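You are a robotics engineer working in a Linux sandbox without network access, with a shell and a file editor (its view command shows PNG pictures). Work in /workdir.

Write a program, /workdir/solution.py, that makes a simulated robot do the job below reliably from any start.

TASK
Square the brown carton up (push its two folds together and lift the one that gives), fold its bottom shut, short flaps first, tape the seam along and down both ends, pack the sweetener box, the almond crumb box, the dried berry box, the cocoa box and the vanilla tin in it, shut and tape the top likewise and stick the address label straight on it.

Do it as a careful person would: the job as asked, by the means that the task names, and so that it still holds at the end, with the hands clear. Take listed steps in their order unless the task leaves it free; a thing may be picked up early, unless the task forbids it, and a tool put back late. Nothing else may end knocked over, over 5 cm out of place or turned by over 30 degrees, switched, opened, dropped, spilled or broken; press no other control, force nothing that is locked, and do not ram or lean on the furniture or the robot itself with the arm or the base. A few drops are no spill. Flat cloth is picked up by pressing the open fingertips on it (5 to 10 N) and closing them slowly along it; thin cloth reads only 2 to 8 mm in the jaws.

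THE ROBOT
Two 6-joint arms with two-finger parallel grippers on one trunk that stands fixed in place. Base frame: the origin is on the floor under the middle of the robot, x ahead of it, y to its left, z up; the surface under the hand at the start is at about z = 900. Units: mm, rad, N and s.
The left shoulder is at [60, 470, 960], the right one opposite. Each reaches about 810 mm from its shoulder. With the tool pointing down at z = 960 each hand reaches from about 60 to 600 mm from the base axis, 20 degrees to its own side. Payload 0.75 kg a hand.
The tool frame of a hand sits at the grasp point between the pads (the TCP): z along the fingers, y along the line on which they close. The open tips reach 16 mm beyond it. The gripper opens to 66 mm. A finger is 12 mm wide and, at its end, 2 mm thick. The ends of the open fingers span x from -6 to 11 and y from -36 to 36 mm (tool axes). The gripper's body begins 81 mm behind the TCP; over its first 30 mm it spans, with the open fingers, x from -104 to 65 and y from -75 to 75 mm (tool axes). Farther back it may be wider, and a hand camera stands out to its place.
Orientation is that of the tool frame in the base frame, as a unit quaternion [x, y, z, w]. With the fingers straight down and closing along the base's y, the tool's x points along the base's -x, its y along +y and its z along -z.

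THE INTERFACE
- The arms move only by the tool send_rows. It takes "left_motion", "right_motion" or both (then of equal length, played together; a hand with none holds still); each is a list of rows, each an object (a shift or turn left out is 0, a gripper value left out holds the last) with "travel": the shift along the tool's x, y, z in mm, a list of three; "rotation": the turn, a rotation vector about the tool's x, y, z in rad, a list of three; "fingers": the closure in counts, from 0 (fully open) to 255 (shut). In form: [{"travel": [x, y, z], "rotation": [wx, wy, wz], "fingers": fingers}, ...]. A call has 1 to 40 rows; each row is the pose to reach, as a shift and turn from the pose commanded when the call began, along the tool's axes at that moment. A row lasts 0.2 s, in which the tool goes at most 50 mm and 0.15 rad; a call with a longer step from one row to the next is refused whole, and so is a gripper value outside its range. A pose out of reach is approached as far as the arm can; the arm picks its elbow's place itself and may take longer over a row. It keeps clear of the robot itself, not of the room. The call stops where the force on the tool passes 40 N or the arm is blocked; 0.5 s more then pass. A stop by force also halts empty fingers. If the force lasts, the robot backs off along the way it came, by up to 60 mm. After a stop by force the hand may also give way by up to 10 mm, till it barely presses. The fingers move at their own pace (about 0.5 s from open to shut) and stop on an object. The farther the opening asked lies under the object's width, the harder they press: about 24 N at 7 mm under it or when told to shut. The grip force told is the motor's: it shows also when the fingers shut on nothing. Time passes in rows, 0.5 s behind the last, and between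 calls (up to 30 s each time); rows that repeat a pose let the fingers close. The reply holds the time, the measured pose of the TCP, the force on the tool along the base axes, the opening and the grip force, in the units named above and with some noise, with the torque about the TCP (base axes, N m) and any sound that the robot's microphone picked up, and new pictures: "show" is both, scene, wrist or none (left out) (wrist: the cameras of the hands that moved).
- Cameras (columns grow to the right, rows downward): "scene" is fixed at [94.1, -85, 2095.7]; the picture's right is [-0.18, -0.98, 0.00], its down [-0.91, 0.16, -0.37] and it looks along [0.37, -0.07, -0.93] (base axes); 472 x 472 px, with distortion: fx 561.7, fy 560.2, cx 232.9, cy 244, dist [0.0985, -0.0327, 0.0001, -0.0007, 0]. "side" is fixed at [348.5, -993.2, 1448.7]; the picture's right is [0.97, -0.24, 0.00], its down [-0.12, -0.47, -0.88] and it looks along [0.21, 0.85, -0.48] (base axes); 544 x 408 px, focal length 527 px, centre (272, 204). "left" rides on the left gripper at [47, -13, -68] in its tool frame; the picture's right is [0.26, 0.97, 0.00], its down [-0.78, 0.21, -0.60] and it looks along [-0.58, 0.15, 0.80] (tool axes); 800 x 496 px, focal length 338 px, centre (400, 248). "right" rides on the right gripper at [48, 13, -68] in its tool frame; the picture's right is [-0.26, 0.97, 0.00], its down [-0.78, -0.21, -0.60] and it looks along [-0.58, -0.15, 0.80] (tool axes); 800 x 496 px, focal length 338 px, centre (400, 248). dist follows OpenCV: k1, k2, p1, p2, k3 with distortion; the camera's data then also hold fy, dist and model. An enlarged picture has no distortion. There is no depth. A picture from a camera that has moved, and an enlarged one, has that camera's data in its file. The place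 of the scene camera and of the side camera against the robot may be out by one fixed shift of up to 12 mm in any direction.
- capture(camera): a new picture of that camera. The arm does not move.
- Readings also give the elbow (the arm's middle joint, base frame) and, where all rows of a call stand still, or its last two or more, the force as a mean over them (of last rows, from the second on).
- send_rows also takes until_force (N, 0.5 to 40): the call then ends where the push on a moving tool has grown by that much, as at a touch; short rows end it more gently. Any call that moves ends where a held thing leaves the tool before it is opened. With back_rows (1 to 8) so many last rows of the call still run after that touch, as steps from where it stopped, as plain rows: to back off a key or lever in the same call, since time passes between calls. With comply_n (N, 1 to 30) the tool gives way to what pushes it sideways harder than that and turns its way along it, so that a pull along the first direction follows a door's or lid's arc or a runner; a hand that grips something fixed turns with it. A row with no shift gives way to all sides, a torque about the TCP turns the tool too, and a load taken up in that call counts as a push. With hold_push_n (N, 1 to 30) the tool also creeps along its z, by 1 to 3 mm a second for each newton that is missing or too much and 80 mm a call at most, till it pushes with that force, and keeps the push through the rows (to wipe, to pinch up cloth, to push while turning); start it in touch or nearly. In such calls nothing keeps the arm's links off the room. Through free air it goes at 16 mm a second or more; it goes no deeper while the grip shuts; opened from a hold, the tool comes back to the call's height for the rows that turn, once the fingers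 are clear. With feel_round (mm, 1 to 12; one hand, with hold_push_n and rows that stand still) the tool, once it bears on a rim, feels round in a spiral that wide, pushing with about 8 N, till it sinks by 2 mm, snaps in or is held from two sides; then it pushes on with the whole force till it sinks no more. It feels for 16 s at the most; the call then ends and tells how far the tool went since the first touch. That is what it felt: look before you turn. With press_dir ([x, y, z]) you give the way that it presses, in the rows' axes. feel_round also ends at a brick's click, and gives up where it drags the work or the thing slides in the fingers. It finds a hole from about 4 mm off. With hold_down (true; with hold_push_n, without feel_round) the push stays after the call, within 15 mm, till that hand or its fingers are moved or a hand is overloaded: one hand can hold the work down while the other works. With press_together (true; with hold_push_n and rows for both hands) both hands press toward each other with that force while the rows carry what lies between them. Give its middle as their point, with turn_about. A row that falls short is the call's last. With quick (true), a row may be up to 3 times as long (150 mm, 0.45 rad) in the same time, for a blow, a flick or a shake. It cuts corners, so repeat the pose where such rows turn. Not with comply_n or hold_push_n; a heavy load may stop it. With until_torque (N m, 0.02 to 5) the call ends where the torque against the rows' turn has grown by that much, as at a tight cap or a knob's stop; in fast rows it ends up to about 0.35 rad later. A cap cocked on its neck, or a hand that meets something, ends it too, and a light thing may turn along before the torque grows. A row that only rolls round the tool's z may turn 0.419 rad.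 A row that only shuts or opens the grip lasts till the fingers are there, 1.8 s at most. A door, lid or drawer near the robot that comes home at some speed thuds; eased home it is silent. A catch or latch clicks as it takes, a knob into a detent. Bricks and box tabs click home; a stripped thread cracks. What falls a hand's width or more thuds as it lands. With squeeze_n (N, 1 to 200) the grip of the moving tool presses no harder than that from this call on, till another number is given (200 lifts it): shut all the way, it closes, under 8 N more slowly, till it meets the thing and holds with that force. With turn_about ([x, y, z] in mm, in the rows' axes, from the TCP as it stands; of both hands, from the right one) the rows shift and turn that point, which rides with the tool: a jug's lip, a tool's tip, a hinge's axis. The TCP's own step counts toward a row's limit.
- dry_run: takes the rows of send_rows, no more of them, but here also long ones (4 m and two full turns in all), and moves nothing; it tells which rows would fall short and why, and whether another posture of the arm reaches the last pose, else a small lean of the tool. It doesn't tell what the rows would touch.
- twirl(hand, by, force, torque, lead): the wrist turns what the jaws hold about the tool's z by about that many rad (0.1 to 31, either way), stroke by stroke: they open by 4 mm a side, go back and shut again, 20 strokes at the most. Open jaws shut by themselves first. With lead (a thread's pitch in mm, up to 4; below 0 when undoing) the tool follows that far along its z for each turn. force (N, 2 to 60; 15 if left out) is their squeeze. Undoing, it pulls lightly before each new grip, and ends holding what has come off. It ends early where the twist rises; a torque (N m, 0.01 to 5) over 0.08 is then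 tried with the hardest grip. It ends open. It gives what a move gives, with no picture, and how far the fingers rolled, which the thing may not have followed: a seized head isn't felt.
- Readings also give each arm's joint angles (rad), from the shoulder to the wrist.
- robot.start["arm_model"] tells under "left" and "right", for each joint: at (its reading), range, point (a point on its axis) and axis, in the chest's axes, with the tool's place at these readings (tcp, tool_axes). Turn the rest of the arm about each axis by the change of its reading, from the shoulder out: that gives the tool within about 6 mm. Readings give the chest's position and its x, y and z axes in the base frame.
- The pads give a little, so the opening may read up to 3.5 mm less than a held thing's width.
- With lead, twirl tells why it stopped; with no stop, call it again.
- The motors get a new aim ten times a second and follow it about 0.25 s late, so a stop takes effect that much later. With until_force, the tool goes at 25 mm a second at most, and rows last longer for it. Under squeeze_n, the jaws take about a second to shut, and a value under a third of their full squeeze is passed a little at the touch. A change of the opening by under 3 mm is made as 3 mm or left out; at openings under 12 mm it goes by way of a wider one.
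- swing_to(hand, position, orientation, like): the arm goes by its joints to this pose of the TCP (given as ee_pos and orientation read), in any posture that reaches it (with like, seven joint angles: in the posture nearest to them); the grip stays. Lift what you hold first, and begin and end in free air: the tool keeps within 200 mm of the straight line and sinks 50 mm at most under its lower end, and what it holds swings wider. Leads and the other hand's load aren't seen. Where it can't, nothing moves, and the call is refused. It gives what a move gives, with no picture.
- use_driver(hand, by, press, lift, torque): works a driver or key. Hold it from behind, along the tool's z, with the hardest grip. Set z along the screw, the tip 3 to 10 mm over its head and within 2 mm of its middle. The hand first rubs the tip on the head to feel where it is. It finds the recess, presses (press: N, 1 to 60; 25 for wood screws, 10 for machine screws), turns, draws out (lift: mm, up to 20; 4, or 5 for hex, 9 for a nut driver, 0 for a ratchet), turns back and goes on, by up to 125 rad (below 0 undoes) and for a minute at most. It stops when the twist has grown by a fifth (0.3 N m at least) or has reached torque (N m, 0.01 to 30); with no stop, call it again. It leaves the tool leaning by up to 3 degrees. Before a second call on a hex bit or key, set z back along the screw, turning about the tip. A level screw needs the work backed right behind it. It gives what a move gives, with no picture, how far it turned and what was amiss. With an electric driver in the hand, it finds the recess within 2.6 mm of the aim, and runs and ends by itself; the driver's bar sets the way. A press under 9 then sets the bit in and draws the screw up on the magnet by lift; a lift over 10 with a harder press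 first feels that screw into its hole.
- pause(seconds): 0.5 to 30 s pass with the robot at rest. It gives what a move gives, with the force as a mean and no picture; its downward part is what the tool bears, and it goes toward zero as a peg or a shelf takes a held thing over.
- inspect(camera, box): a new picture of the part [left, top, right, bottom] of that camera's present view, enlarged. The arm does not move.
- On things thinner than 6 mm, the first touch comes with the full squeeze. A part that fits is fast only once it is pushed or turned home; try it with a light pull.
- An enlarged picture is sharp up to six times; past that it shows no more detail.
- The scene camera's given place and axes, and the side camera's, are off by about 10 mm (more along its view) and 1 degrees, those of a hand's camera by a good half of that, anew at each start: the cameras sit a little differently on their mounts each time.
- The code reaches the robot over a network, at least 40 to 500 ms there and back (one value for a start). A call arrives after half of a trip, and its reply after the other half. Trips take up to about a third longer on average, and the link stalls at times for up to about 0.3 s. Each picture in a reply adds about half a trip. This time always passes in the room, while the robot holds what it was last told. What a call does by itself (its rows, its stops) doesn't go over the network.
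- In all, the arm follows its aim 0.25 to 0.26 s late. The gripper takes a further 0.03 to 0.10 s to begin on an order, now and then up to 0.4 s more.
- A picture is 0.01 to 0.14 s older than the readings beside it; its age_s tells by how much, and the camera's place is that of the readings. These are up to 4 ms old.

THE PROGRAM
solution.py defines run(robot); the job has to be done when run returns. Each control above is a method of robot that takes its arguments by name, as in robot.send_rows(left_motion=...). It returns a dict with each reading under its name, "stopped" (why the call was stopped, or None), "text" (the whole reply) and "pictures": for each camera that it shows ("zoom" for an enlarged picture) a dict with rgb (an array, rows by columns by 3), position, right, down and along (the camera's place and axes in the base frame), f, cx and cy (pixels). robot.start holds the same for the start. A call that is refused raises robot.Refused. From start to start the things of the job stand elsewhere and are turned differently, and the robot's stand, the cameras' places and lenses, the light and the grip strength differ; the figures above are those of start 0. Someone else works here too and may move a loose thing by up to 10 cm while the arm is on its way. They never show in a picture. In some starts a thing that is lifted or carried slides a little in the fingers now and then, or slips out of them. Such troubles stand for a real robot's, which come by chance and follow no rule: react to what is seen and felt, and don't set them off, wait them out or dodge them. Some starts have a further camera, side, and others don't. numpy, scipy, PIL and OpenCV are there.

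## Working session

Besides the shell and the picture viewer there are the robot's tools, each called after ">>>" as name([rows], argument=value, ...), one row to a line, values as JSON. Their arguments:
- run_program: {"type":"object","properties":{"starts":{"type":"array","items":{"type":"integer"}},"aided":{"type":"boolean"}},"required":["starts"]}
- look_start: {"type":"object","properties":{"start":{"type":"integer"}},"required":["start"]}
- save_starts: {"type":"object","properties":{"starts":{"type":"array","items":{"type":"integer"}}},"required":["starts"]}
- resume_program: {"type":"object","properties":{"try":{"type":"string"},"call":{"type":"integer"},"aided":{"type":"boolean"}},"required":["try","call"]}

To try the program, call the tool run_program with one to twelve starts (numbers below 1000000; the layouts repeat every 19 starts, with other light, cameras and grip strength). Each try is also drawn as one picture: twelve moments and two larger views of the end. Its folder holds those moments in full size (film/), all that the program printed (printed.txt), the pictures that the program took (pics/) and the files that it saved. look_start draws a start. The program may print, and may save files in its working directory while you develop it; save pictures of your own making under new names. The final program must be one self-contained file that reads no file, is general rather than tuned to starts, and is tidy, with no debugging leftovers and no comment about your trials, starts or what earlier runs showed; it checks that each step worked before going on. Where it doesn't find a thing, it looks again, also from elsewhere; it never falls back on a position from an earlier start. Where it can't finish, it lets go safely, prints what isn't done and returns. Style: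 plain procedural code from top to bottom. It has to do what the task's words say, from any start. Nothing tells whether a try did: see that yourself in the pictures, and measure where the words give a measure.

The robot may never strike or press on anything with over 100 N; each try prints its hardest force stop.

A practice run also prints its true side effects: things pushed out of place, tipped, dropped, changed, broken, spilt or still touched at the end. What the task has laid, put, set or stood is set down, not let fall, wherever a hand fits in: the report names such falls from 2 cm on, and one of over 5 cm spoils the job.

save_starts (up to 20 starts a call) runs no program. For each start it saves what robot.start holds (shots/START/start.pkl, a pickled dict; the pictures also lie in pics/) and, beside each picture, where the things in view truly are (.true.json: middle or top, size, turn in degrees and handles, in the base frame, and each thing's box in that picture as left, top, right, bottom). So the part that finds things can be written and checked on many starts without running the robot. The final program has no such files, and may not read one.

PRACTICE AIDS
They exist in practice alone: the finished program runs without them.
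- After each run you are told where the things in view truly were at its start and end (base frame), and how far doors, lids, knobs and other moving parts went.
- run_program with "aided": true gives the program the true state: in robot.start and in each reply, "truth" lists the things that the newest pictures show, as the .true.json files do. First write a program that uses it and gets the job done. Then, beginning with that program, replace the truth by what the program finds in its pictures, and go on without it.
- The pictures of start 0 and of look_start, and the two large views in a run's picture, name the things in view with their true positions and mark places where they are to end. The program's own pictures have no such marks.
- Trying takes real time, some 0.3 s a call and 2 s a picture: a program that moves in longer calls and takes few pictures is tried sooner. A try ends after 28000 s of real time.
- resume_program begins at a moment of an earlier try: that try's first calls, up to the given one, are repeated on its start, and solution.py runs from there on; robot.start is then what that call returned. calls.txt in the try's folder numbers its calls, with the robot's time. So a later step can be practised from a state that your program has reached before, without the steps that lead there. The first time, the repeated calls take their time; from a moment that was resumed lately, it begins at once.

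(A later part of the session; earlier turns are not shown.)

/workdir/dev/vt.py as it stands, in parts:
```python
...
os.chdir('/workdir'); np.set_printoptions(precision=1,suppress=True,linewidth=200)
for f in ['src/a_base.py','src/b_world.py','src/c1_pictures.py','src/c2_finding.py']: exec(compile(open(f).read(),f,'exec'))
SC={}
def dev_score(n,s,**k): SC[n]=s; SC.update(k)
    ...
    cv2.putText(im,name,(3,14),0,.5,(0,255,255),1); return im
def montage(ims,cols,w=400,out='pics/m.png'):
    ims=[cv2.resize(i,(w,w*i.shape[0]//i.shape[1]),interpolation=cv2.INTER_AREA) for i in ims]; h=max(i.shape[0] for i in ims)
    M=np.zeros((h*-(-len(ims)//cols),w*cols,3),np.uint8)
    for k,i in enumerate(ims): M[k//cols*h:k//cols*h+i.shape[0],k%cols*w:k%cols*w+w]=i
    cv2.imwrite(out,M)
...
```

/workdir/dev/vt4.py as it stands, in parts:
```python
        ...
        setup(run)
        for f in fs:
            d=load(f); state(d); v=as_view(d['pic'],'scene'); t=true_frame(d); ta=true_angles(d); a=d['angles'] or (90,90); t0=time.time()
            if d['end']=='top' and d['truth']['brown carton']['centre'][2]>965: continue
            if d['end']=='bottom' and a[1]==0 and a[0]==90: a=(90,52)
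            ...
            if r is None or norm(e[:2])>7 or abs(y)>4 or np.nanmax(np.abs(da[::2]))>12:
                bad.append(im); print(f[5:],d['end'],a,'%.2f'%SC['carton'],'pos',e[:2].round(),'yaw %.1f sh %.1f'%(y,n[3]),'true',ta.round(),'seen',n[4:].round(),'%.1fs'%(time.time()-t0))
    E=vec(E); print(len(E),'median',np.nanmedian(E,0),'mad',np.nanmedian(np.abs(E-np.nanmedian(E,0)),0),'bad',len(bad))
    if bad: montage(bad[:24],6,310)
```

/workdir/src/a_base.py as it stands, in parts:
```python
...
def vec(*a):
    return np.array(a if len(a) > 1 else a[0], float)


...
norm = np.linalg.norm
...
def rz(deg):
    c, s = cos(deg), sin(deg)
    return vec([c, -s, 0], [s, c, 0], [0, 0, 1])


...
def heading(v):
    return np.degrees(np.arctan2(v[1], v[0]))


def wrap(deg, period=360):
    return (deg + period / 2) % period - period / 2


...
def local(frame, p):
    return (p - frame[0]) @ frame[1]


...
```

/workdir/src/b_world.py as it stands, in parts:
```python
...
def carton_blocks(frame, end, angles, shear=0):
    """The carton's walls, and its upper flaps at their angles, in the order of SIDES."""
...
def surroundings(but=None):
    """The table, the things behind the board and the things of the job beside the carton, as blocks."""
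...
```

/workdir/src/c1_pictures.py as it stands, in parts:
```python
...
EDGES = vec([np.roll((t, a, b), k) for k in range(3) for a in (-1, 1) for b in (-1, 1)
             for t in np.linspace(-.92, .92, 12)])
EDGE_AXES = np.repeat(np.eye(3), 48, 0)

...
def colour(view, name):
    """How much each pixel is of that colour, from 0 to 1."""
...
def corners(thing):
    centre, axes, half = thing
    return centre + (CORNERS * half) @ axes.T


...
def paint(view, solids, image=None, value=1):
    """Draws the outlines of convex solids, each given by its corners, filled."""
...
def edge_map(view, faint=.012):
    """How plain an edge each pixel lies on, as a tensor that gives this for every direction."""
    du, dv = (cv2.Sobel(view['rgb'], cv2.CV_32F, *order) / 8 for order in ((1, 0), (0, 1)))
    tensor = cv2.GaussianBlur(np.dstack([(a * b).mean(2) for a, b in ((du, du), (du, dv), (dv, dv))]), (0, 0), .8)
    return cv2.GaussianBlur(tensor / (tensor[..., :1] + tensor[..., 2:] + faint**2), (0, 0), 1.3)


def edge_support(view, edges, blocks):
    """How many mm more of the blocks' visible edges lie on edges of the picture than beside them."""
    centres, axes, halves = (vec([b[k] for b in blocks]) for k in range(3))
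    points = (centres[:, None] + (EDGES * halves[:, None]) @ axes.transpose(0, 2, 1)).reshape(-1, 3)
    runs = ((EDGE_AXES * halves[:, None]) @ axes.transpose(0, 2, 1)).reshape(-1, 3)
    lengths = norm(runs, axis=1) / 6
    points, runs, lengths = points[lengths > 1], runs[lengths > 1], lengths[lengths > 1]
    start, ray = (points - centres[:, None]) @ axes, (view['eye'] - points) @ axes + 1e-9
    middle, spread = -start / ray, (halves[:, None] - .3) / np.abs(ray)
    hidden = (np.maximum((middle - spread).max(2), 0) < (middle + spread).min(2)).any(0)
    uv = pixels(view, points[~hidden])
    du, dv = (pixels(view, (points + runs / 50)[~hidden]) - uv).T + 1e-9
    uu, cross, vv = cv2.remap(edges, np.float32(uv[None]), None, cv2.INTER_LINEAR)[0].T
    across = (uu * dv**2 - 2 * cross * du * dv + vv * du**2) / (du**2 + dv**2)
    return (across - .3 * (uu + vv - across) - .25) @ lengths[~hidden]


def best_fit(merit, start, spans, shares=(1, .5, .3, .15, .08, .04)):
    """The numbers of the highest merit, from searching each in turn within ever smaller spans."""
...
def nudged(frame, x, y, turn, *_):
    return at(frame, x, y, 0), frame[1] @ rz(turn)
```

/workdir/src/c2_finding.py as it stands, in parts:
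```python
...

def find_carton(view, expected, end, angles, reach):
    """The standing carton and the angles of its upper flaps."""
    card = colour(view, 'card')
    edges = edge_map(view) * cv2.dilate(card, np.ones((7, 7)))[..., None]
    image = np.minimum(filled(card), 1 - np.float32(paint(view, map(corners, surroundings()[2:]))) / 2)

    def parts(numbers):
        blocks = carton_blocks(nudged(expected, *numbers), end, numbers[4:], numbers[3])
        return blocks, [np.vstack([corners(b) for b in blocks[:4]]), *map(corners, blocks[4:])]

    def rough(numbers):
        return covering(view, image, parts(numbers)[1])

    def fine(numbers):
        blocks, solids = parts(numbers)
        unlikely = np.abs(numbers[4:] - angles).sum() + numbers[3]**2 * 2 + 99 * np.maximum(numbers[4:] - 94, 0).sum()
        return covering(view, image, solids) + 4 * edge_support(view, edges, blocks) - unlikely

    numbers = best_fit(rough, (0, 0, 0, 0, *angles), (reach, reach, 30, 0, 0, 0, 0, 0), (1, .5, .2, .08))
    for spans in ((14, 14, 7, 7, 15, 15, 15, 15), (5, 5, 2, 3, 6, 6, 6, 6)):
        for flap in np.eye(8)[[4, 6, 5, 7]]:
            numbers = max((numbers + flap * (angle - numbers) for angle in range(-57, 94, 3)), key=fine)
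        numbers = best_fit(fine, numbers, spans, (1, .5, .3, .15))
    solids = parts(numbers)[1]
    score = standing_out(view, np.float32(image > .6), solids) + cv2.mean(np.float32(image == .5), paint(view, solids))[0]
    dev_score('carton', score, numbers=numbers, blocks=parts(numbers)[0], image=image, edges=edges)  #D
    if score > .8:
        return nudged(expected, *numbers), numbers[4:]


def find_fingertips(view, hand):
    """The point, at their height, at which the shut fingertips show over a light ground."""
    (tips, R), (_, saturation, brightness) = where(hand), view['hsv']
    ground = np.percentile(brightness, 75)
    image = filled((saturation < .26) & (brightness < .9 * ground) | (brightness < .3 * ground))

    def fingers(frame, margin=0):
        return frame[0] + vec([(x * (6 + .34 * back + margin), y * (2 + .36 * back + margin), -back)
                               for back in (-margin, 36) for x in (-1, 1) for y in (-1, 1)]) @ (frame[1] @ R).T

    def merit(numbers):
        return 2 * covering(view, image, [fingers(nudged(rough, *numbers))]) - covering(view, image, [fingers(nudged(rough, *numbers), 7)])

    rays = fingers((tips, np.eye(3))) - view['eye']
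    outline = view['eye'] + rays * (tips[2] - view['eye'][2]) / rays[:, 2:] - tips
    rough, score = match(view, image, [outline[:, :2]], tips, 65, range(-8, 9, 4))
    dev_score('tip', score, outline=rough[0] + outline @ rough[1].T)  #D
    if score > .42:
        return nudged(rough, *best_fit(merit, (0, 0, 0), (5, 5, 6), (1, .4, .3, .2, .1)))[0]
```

```bash
cd /workdir; python3 - <<'E'
s=open('src/c2_finding.py').read()
a=s.index('def find_carton'); b=s.index('def find_fingertips')
s=s[:a]+'''def find_carton(view, expected, end, angles, reach):
    """The standing carton and the angles of its upper flaps: each of its faces shows in an even shade."""
    card = colour(view, 'card')
    edges = edge_map(view) * cv2.dilate(card, np.ones((7, 7)))[..., None]
    small = {**view, 'f': view['f'] / 3, 'centre': view['centre'] / 3}
    shade = (card * (.2 + view['hsv'][2]))[::3, ::3]
    ground = paint(small, [corners(surroundings()[2])], np.zeros(shade.shape, np.uint8), 10)
    paint(small, map(corners, surroundings()[3:]), ground, 11)
    weight = (norm(expected[0] - view['eye']) / small['f'])**2 / np.percentile(shade, 95)**2

    def blocks(numbers):
        return carton_blocks(nudged(expected, *numbers), end, numbers[4:], numbers[3])

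    def faces(numbers):
        parts, image = blocks(numbers), ground.copy()
        paint(small, [np.vstack([corners(wall)[::2] for wall in parts[:4]])], image, 9)
        for k in np.argsort([norm(view['eye'] - part[0]) - 2 * part[0][2] for part in parts])[::-1]:
            paint(small, [corners(parts[k])], image, int(k) + 1)
        return image.ravel()

    def evenness(numbers):
        image = faces(numbers)
        sums, sizes = np.bincount(image, shade.ravel())[1:], np.bincount(image)[1:]
        unlikely = np.abs(numbers[4:] - angles).sum() + numbers[3]**2 + 99 * np.maximum(numbers[4:] - 93, 0).sum()
        return weight * sums @ (sums / (sizes + 9)) - 2 * unlikely

    def merit(numbers):
        return evenness(numbers) + EDGEW * edge_support(view, edges, blocks(numbers))

    numbers = best_fit(evenness, (0, 0, 0, 0, *angles), (reach, reach, 30, 0, 0, 0, 0, 0), (1, .5, .2))
    trials = [numbers + np.array([0, 0, 0, 0, far - angles[0], 0, near - angles[2], 0])
              for far, near in {tuple(angles[::2]), *itertools.product((-35, 0, 52), repeat=2)}]
    trials = [best_fit(evenness, trial, (30, 12, 0, 0, 20, 0, 20, 0), (.4, .2)) for trial in trials]
    numbers = best_fit(evenness, max(trials, key=evenness), (12, 12, 6, 6, 40, 70, 40, 70), (1, .4, .2))
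    numbers = best_fit(merit, numbers, (4, 4, 2, 3, 10, 10, 10, 10), (1, .4, .3, .15))
    image, seen = faces(numbers), card[::3, ::3].ravel()
    band = cv2.dilate(np.uint8((image > 0) & (image < 10)).reshape(shade.shape), np.ones((9, 9))).ravel() & (image == 0)
    score = seen[(image > 0) & (image < 9)].mean() - seen[band > 0].mean()
    dev_score('carton', score, numbers=numbers, blocks=blocks(numbers), image=shade, edges=edges)  #D
    if score > .6:
        return nudged(expected, *numbers), numbers[4:]


EDGEW = 1
'''+s[b:]
open('src/c2_finding.py','w').write(s)
s=open('dev/vt4.py').read().replace("        for f in fs:\n","        for f in fs:\n            if f[5:] .startswith(('063_start1/','063_start6','066','067','068','069','070','072','073')): continue\n").replace("'pics/m.png'","OUT").replace("montage(bad[:24],6,310)","montage(bad[:18],6,310,'pics/m%s.png'%sys.argv[1])")
open('dev/vt4.py','w').write(s)
E
time (python3 dev/vt4.py 080 085 086 > /tmp/a.txt & python3 dev/vt4.py 06 07 083 084 | cut -c1-; wait; cat /tmp/a.txt)
```

```text
065_start10/v_068_carton.pkl bottom (0, 0) 0.89 pos [12. -1.] yaw -0.8 sh -9.7 true [-8.  0.  1.  0.] seen [  1.   1. -27.  -0.] 1.0s
065_start10/v_082_carton.pkl bottom (0, 0) 0.91 pos [ 9. -1.] yaw -0.3 sh -2.2 true [-8. 25.  1.  0.] seen [-2. 25. -5.  0.] 1.0s
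065_start10/v_096_carton.pkl bottom (25, 0) 0.92 pos [9. 0.] yaw -0.1 sh -2.6 true [-8. 25.  1. 24.] seen [-2. 25. -5. 24.] 1.1s
065_start10/v_113_carton.pkl bottom (80, 0) 0.93 pos [8. 0.] yaw -0.2 sh -2.5 true [-8. 63. -2. 90.] seen [-3. 64. -7. 86.] 1.0s
065_start10/v_127_carton.pkl bottom (90, 52) 0.94 pos [9. 0.] yaw -0.1 sh -2.2 true [-8. 92. -1. 90.] seen [-3. 93. -7. 89.] 1.0s
065_start10/v_168_carton.pkl bottom (90, 53) 0.95 pos [ 8. -1.] yaw -0.4 sh -2.8 true [15. 90. 41. 90.] seen [19. 87. 32. 91.] 1.0s
065_start7/v_161_carton.pkl bottom (90, 52) 0.92 pos [9. 1.] yaw -0.2 sh -1.9 true [-8. 86. -1. 93.] seen [ 5. 89. -8. 93.] 1.1s
077_start15/v_258_carton.pkl bottom (90, 90) -0.00 pos [  63. -170.] yaw 124.3 sh 0.0 true [90. 92. 90. 94.] seen [93. 89. 93. 90.] 1.1s
083_start19/v_299_carton.pkl top (0, -35) 0.86 pos [-30.  -1.] yaw 0.3 sh 2.7 true [-12.  -0. -34.   0.] seen [-41. -17.  -9.   1.] 0.9s
083_start19/v_310_carton.pkl top (0, -35) 0.82 pos [-27.   1.] yaw 0.7 sh 2.3 true [-12.  -0. -34.   1.] seen [-35.   1. -11.   0.] 1.0s
083_start19/v_311_carton.pkl top (0, -35) 0.82 pos [-28.  -1.] yaw 0.3 sh 1.9 true [-12.  -0. -34.   1.] seen [-37.  -1. -10.   2.] 1.0s
083_start19/v_336_carton.pkl top (0, -35) 0.81 pos [-28.  -1.] yaw 0.4 sh 3.0 true [-12.  -0. -34.   1.] seen [-36.   0. -10.   1.] 0.9s
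084_start19/v_275_carton.pkl top (0, 0) 0.70 pos [47. -4.] yaw 0.7 sh 1.2 true [ 1. -0. -0.  0.] seen [-12. -15. -37. -59.] 1.0s
084_start19/v_285_carton.pkl top (0, 0) 0.70 pos [26.  9.] yaw -0.5 sh 2.0 true [ 1. -0.  0.  0.] seen [-35. -89. -19. -10.] 1.0s
084_start19/v_295_carton.pkl top (0, 0) 0.68 pos [27.  7.] yaw -0.2 sh 1.4 true [ 1. -0.  0.  0.] seen [-34. -96. -19.  -8.] 1.0s
084_start19/v_302_carton.pkl top (0, 0) 0.69 pos [29.  9.] yaw 0.0 sh 3.0 true [ 1. -0.  0.  0.] seen [-31. -98. -21. -10.] 1.0s
084_start19/v_311_carton.pkl top (0, 0) 0.68 pos [29.  8.] yaw -0.4 sh 2.0 true [ 1. -0.  0.  0.] seen [-31. -96. -20.  -8.] 1.0s
101 median [ 1.8  0.8 -0.1  0.1 -0.  -0.5 -0.3  0.9] mad [1.3 0.9 0.3 1.  1.1 0.8 1.1 0. ] bad 17
080_start27/v_131_carton.pkl bottom (90, 52) 0.90 pos [13. -1.] yaw -1.4 sh -0.4 true [-5. 88.  1. 86.] seen [11. 93. -8. 81.] 1.0s
080_start29/v_162_carton.pkl bottom (90, 53) 0.93 pos [0. 1.] yaw -0.4 sh -2.0 true [21. 89. 50. 92.] seen [47. 93. 47. 89.] 1.0s
080_start29/v_288_carton.pkl bottom (90, 90) 0.77 pos [ -9. -21.] yaw 0.3 sh 1.9 true [36. 87. 53. 92.] seen [13. 62. 77. 90.] 1.0s
080_start33/v_082_carton.pkl bottom (0, 0) 0.91 pos [  0. -10.] yaw -0.5 sh -2.8 true [-7. 25. -1.  0.] seen [-4. -5. -1. 30.] 1.0s
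085_start19/v_286_carton.pkl top (0, 0) 0.95 pos [-3.  1.] yaw -0.7 sh 2.7 true [ 1. -0. -0.  0.] seen [ 0.  0. 61.  1.] 1.1s
085_start19/v_287_carton.pkl top (0, 0) 0.94 pos [-2.  2.] yaw -0.3 sh 2.1 true [ 1. -0. -0.  0.] seen [  1. -16.  63.   1.] 1.1s
086_start19/v_654_carton.pkl top (90, 52) 0.85 pos [30.  1.] yaw 0.3 sh 1.1 true [-43.  78. -32.  76.] seen [-10.  81. -80.  78.] 1.0s
086_start19/v_668_carton.pkl top (90, 52) 0.92 pos [-11.  -1.] yaw -0.2 sh 2.5 true [ 35.  88. -33.  91.] seen [  0.  82. -24.  93.] 1.0s
086_start19/v_669_carton.pkl top (90, 52) 0.93 pos [-9. -0.] yaw -0.1 sh 2.2 true [ 35.  88. -33.  91.] seen [  3.  82. -26.  93.] 1.0s
84 median [ 0.7  0.6 -0.1  1.8  0.3 -1.2 -0.1  0.9] mad [1.3 0.7 0.3 1.2 2.9 1.2 1.8 0. ] bad 9
real	1m52.466s
user	3m13.160s
sys	0m0.872s
```

```bash
cd /workdir; python3 - <<'E'
s=open('src/c2_finding.py').read()
s=s.replace("image=shade, edges=edges)","merit=merit, evenness=evenness)")
open('src/c2_finding.py','w').write(s)
s=open('dev/vt4.py').read().replace("bad.append(im);","""x0=local(d['state']['carton'],t[0]); tn=vec(*x0[:2],wrap(heading(t[1][:,0])-heading(d['state']['carton'][1][:,0])),n[3],*ta); tn=best_fit(SC['merit'],tn,(3,3,1,3,4,4,4,4),(.4,.3,.15))
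                ev=SC['evenness']; me=SC['merit']; print('   even found-true %.0f edge %.0f'%(ev(n)-ev(tn),(me(n)-ev(n)-me(tn)+ev(tn))/EDGEW),end=' ')
                bad.append(im);""")
open('dev/vt4.py','w').write(s)
E
time (python3 dev/vt4.py 080_start27 080_start29 080_start33 085 086 > /tmp/a.txt & python3 dev/vt4.py 065_start10 065_start7 083 084 | cut -c1-; wait; cat /tmp/a.txt) | cut -c1-190; python3 -c "
import cv2,numpy as np
cv2.imwrite('pics/m.png',np.vstack([cv2.imread('pics/m065_start10.png'),cv2.imread('pics/m080_start27.png')]))"
```

```text
   even found-true 198 edge -488 065_start10/v_068_carton.pkl bottom (0, 0) 0.89 pos [12. -1.] yaw -0.8 sh -9.7 true [-8.  0.  1.  0.] seen [  1.   1. -27.  -0.] 2.0s
   even found-true 742 edge -357 065_start10/v_082_carton.pkl bottom (0, 0) 0.91 pos [ 9. -1.] yaw -0.3 sh -2.2 true [-8. 25.  1.  0.] seen [-2. 25. -5.  0.] 1.4s
   even found-true 748 edge -286 065_start10/v_096_carton.pkl bottom (25, 0) 0.92 pos [9. 0.] yaw -0.1 sh -2.6 true [-8. 25.  1. 24.] seen [-2. 25. -5. 24.] 1.4s
   even found-true 778 edge -299 065_start10/v_113_carton.pkl bottom (80, 0) 0.93 pos [8. 0.] yaw -0.2 sh -2.5 true [-8. 63. -2. 90.] seen [-3. 64. -7. 86.] 1.6s
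   even found-true 831 edge -454 065_start10/v_127_carton.pkl bottom (90, 52) 0.94 pos [9. 0.] yaw -0.1 sh -2.2 true [-8. 92. -1. 90.] seen [-3. 93. -7. 89.] 1.3s
   even found-true 496 edge -224 065_start10/v_168_carton.pkl bottom (90, 53) 0.95 pos [ 8. -1.] yaw -0.4 sh -2.8 true [15. 90. 41. 90.] seen [19. 87. 32. 91.] 1.2s
   even found-true 84 edge -350 065_start7/v_161_carton.pkl bottom (90, 52) 0.92 pos [9. 1.] yaw -0.2 sh -1.9 true [-8. 86. -1. 93.] seen [ 5. 89. -8. 93.] 1.3s
   even found-true -1110 edge -1320 083_start19/v_299_carton.pkl top (0, -35) 0.86 pos [-30.  -1.] yaw 0.3 sh 2.7 true [-12.  -0. -34.   0.] seen [-41. -17.  -9.   1.] 1.2s
   even found-true -1546 edge -1566 083_start19/v_310_carton.pkl top (0, -35) 0.82 pos [-27.   1.] yaw 0.7 sh 2.3 true [-12.  -0. -34.   1.] seen [-35.   1. -11.   0.] 1.2s
   even found-true -1574 edge -1585 083_start19/v_311_carton.pkl top (0, -35) 0.82 pos [-28.  -1.] yaw 0.3 sh 1.9 true [-12.  -0. -34.   1.] seen [-37.  -1. -10.   2.] 1.2s
   even found-true -1623 edge -1560 083_start19/v_336_carton.pkl top (0, -35) 0.81 pos [-28.  -1.] yaw 0.4 sh 3.0 true [-12.  -0. -34.   1.] seen [-36.   0. -10.   1.] 1.3s
   even found-true 17086 edge 510 084_start19/v_275_carton.pkl top (0, 0) 0.70 pos [47. -4.] yaw 0.7 sh 1.2 true [ 1. -0. -0.  0.] seen [-12. -15. -37. -59.] 1.1s
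   even found-true 21840 edge 837 084_start19/v_285_carton.pkl top (0, 0) 0.70 pos [26.  9.] yaw -0.5 sh 2.0 true [ 1. -0.  0.  0.] seen [-35. -89. -19. -10.] 1.2s
   even found-true 21369 edge 828 084_start19/v_295_carton.pkl top (0, 0) 0.68 pos [27.  7.] yaw -0.2 sh 1.4 true [ 1. -0.  0.  0.] seen [-34. -96. -19.  -8.] 1.2s
   even found-true 21378 edge 771 084_start19/v_302_carton.pkl top (0, 0) 0.69 pos [29.  9.] yaw 0.0 sh 3.0 true [ 1. -0.  0.  0.] seen [-31. -98. -21. -10.] 1.4s
   even found-true 21566 edge 690 084_start19/v_311_carton.pkl top (0, 0) 0.68 pos [29.  8.] yaw -0.4 sh 2.0 true [ 1. -0.  0.  0.] seen [-31. -96. -20.  -8.] 1.3s
28 median [ 1.6  0.3 -0.2  0.9 -0.2 -2.2 -0.2  0.9] mad [6.9 1.  0.3 4.5 1.6 4.  1.4 0. ] bad 16
   even found-true -189 edge -1360 080_start27/v_131_carton.pkl bottom (90, 52) 0.90 pos [13. -1.] yaw -1.4 sh -0.4 true [-5. 88.  1. 86.] seen [11. 93. -8. 81.] 1.4s
   even found-true 243 edge -388 080_start29/v_162_carton.pkl bottom (90, 53) 0.93 pos [0. 1.] yaw -0.4 sh -2.0 true [21. 89. 50. 92.] seen [47. 93. 47. 89.] 1.3s
   even found-true -142 edge -1217 080_start29/v_288_carton.pkl bottom (90, 90) 0.77 pos [ -9. -21.] yaw 0.3 sh 1.9 true [36. 87. 53. 92.] seen [13. 62. 77. 90.] 1.3s
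   even found-true -1141 edge -285 080_start33/v_082_carton.pkl bottom (0, 0) 0.91 pos [  0. -10.] yaw -0.5 sh -2.8 true [-7. 25. -1.  0.] seen [-4. -5. -1. 30.] 1.2s
   even found-true 25 edge -677 085_start19/v_286_carton.pkl top (0, 0) 0.95 pos [-3.  1.] yaw -0.7 sh 2.7 true [ 1. -0. -0.  0.] seen [ 0.  0. 61.  1.] 1.4s
   even found-true 84 edge -871 085_start19/v_287_carton.pkl top (0, 0) 0.94 pos [-2.  2.] yaw -0.3 sh 2.1 true [ 1. -0. -0.  0.] seen [  1. -16.  63.   1.] 1.3s
   even found-true -1843 edge -1687 086_start19/v_654_carton.pkl top (90, 52) 0.85 pos [30.  1.] yaw 0.3 sh 1.1 true [-43.  78. -32.  76.] seen [-10.  81. -80.  78.] 1.4s
   even found-true -1001 edge -1363 086_start19/v_668_carton.pkl top (90, 52) 0.92 pos [-11.  -1.] yaw -0.2 sh 2.5 true [ 35.  88. -33.  91.] seen [  0.  82. -24.  93.] 1.4s
   even found-true -958 edge -1347 086_start19/v_669_carton.pkl top (90, 52) 0.93 pos [-9. -0.] yaw -0.1 sh 2.2 true [ 35.  88. -33.  91.] seen [  3.  82. -26.  93.] 1.3s
57 median [ 0.2  0.7 -0.1  1.4  0.7 -1.2  0.   0.9] mad [1.  0.8 0.3 1.7 2.2 1.2 1.9 0. ] bad 9
real	1m5.622s
user	1m35.319s
sys	0m0.804s
```

View /workdir/pics/m.png

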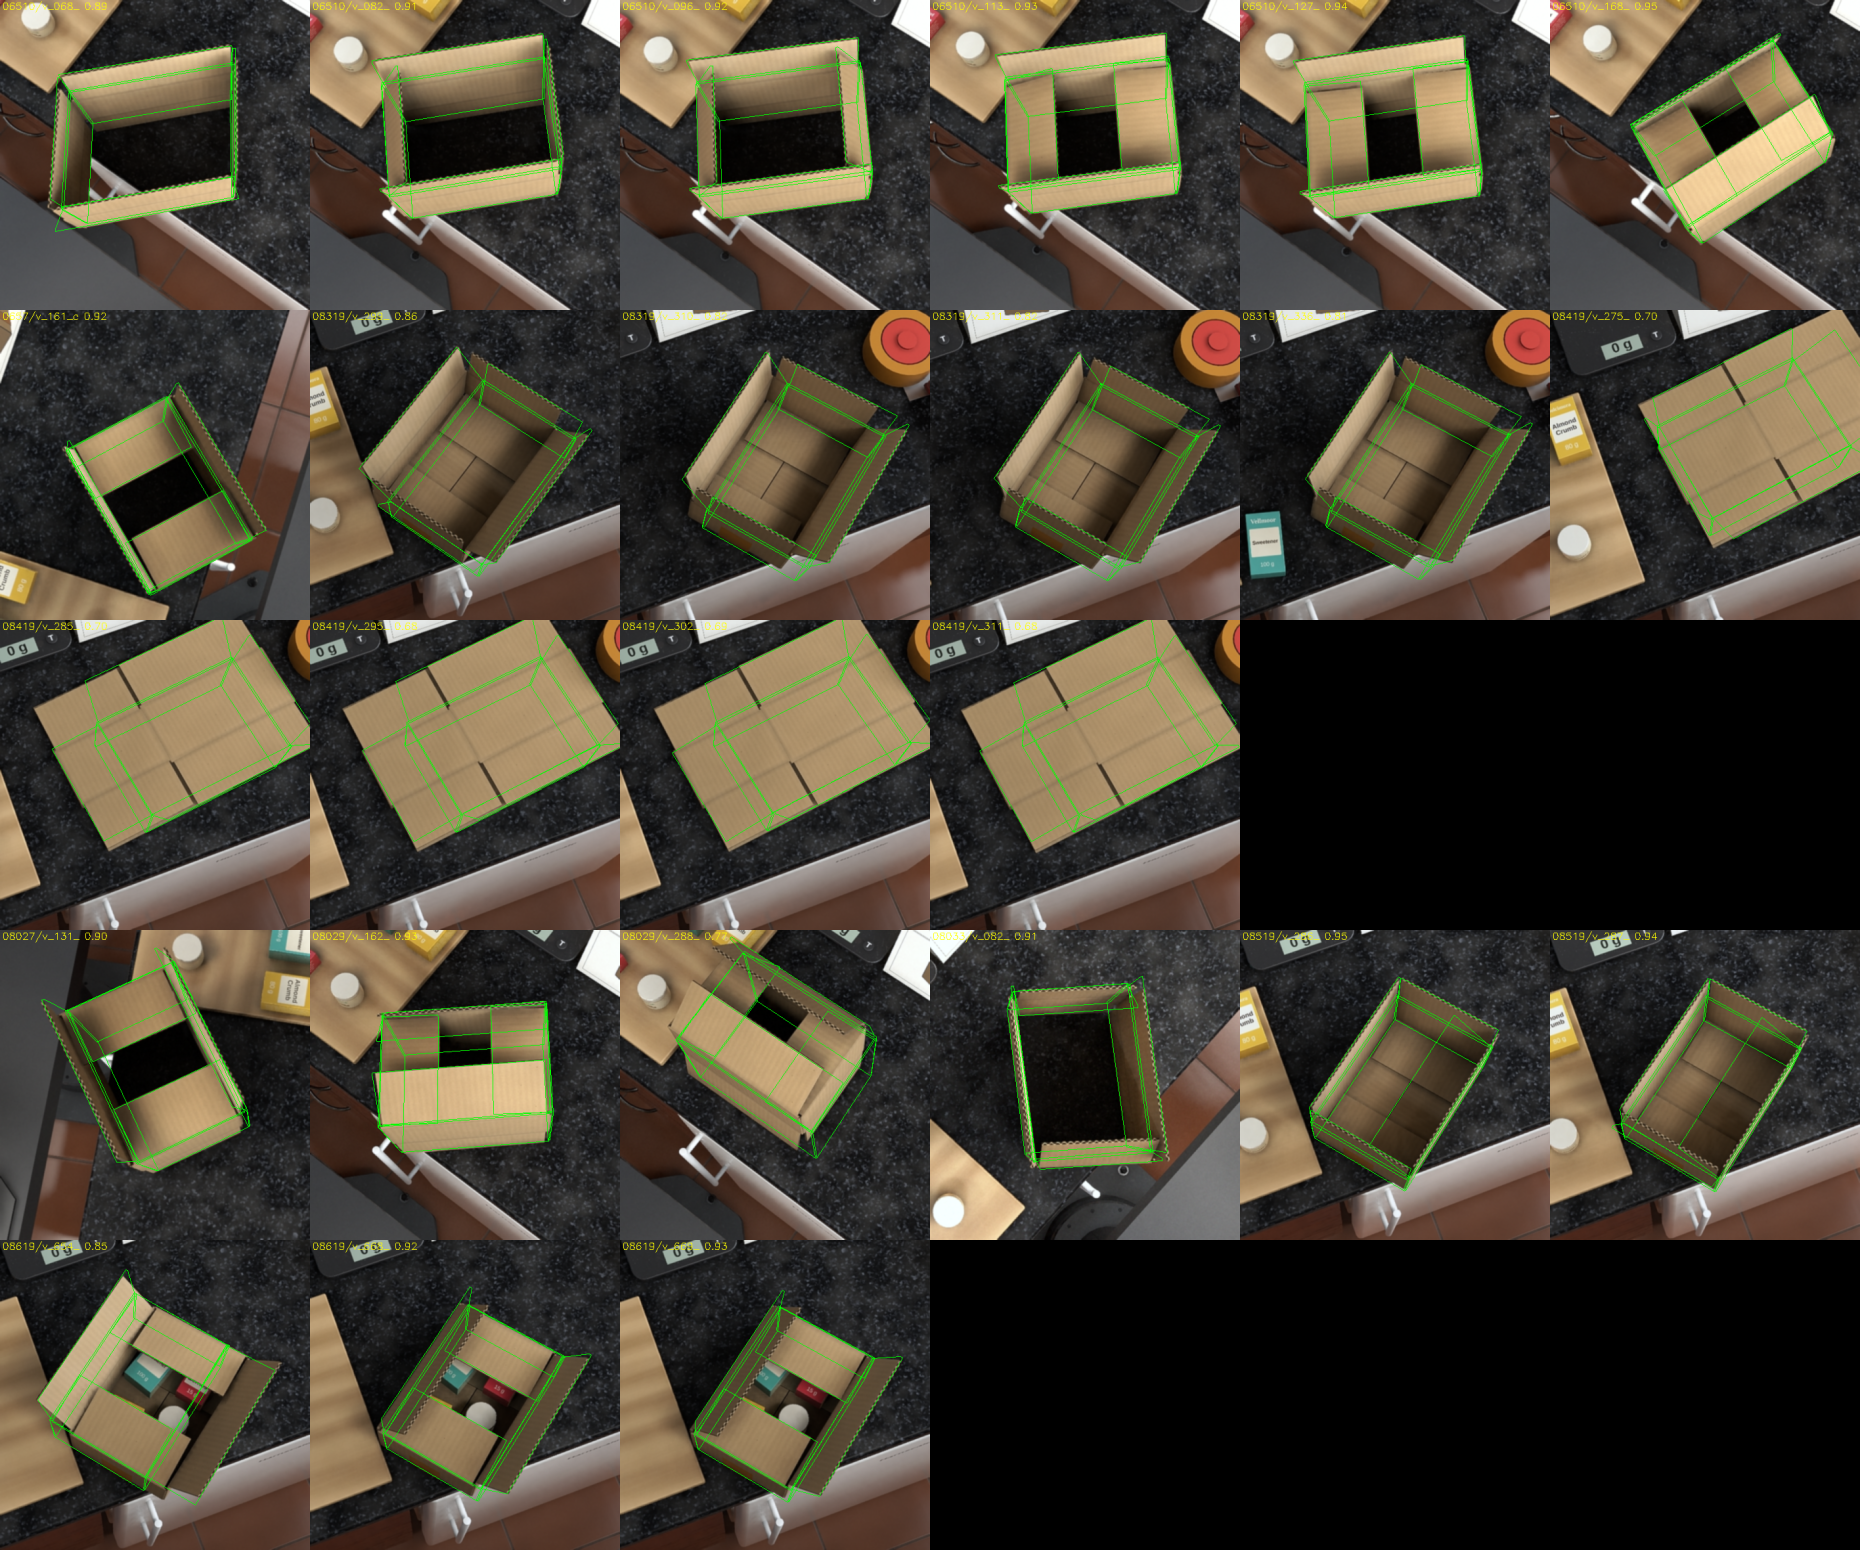

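```bash
cd /workdir; python3 - <<'E'
s=open('src/c2_finding.py').read()
a=s.index("    numbers = best_fit(evenness, (0, 0, 0, 0, *angles)"); b=s.index("    image, seen = faces(numbers)")
s=s[:a]+'''    def with_best_flaps(numbers, flaps):
        for flap in np.eye(8)[flaps]:
            numbers = max((numbers + flap * (angle - numbers) for angle in range(-52, 93, 6)), key=merit)
            numbers = best_fit(merit, numbers, 4 * flap, (.4,))
        return numbers

    numbers = best_fit(evenness, (0, 0, 0, 0, *angles), (reach, reach, 30, 0, 0, 0, 0, 0), (1, .5, .2))
    numbers = best_fit(evenness, numbers, (8, 8, 6, 6, 30, 30, 30, 30), (.4, .4))
    numbers = best_fit(merit, numbers, (0, 8, 4, 6, 0, 10, 0, 10), (.4, .4))
    for axis, flaps, most in ((0, [4, 6], 36), (1, [5, 7], 12)):
        way = np.append(rz(numbers[2])[:2, axis], np.zeros(6))
        numbers = max((with_best_flaps(numbers + shift * way, flaps) for shift in range(-most, most + 1, 4)), key=merit)
        numbers = best_fit(merit, numbers, (4, 4, 3, 5, 10, 10, 10, 10), (1, .4, .2))
'''+s[b:]
s=s.replace("EDGEW = 1","EDGEW = 3")
open('src/c2_finding.py','w').write(s)
s=open('src/c1_pictures.py').read()
s=s.replace("np.linspace(-.92, .92, 12)","np.linspace(-.88, .88, 8)").replace("np.repeat(np.eye(3), 48, 0)","np.repeat(np.eye(3), 32, 0)").replace("norm(runs, axis=1) / 6","norm(runs, axis=1) / 4")
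open('src/c1_pictures.py','w').write(s)
s=open('dev/vt4.py').read().replace("'072',","'072','084','077',")
open('dev/vt4.py','w').write(s)
E
export OMP_NUM_THREADS=1 OPENBLAS_NUM_THREADS=1; time (python3 dev/vt4.py 080 085 086 > /tmp/a.txt & python3 dev/vt4.py 06 07 083 | cut -c1-; wait; cat /tmp/a.txt) | cut -c1-190
```

```text
95 median [ 1.6  0.5 -0.1  0.1  0.4 -0.5 -0.1  0.9] mad [1.2 0.8 0.3 0.9 0.9 0.6 1.1 0. ] bad 0
   even found-true -878 edge -438 080_start27/v_131_carton.pkl bottom (90, 52) 0.81 pos [ 9. -1.] yaw -4.4 sh 1.9 true [-5. 88.  1. 86.] seen [-2. 92. -2. 77.] 5.0s
   even found-true 290 edge -280 080_start29/v_153_carton.pkl bottom (90, 53) 0.92 pos [1. 2.] yaw -0.3 sh -2.0 true [21. 89. 50. 92.] seen [23. 89. 92. 93.] 4.2s
   even found-true -683 edge -548 080_start29/v_288_carton.pkl bottom (90, 90) 0.71 pos [-3. -6.] yaw 0.1 sh -1.1 true [36. 87. 53. 92.] seen [36. 78. 56. 80.] 4.1s
   even found-true -745 edge -1480 086_start19/v_654_carton.pkl top (90, 52) 0.89 pos [18.  1.] yaw 1.3 sh 0.5 true [-43.  78. -32.  76.] seen [-21.  80. -55.  78.] 4.3s
   even found-true -732 edge 538 086_start19/v_769_carton.pkl top (90, 90) 0.96 pos [-1.  0.] yaw -1.7 sh 3.2 true [90. 90. 90. 90.] seen [10. 88. 91. 19.] 3.9s
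   even found-true -731 edge 543 086_start19/v_774_carton.pkl top (90, 90) 0.96 pos [-1.  0.] yaw -1.7 sh 3.2 true [90. 90. 90. 90.] seen [10. 88. 91. 19.] 3.9s
84 median [ 0.3  0.1 -0.1  1.1 -0.6 -0.8  0.2  0.9] mad [1.3 0.7 0.3 0.9 3.1 1.  1.7 0. ] bad 6
real	6m13.310s
user	11m12.593s
sys	0m1.640s
```

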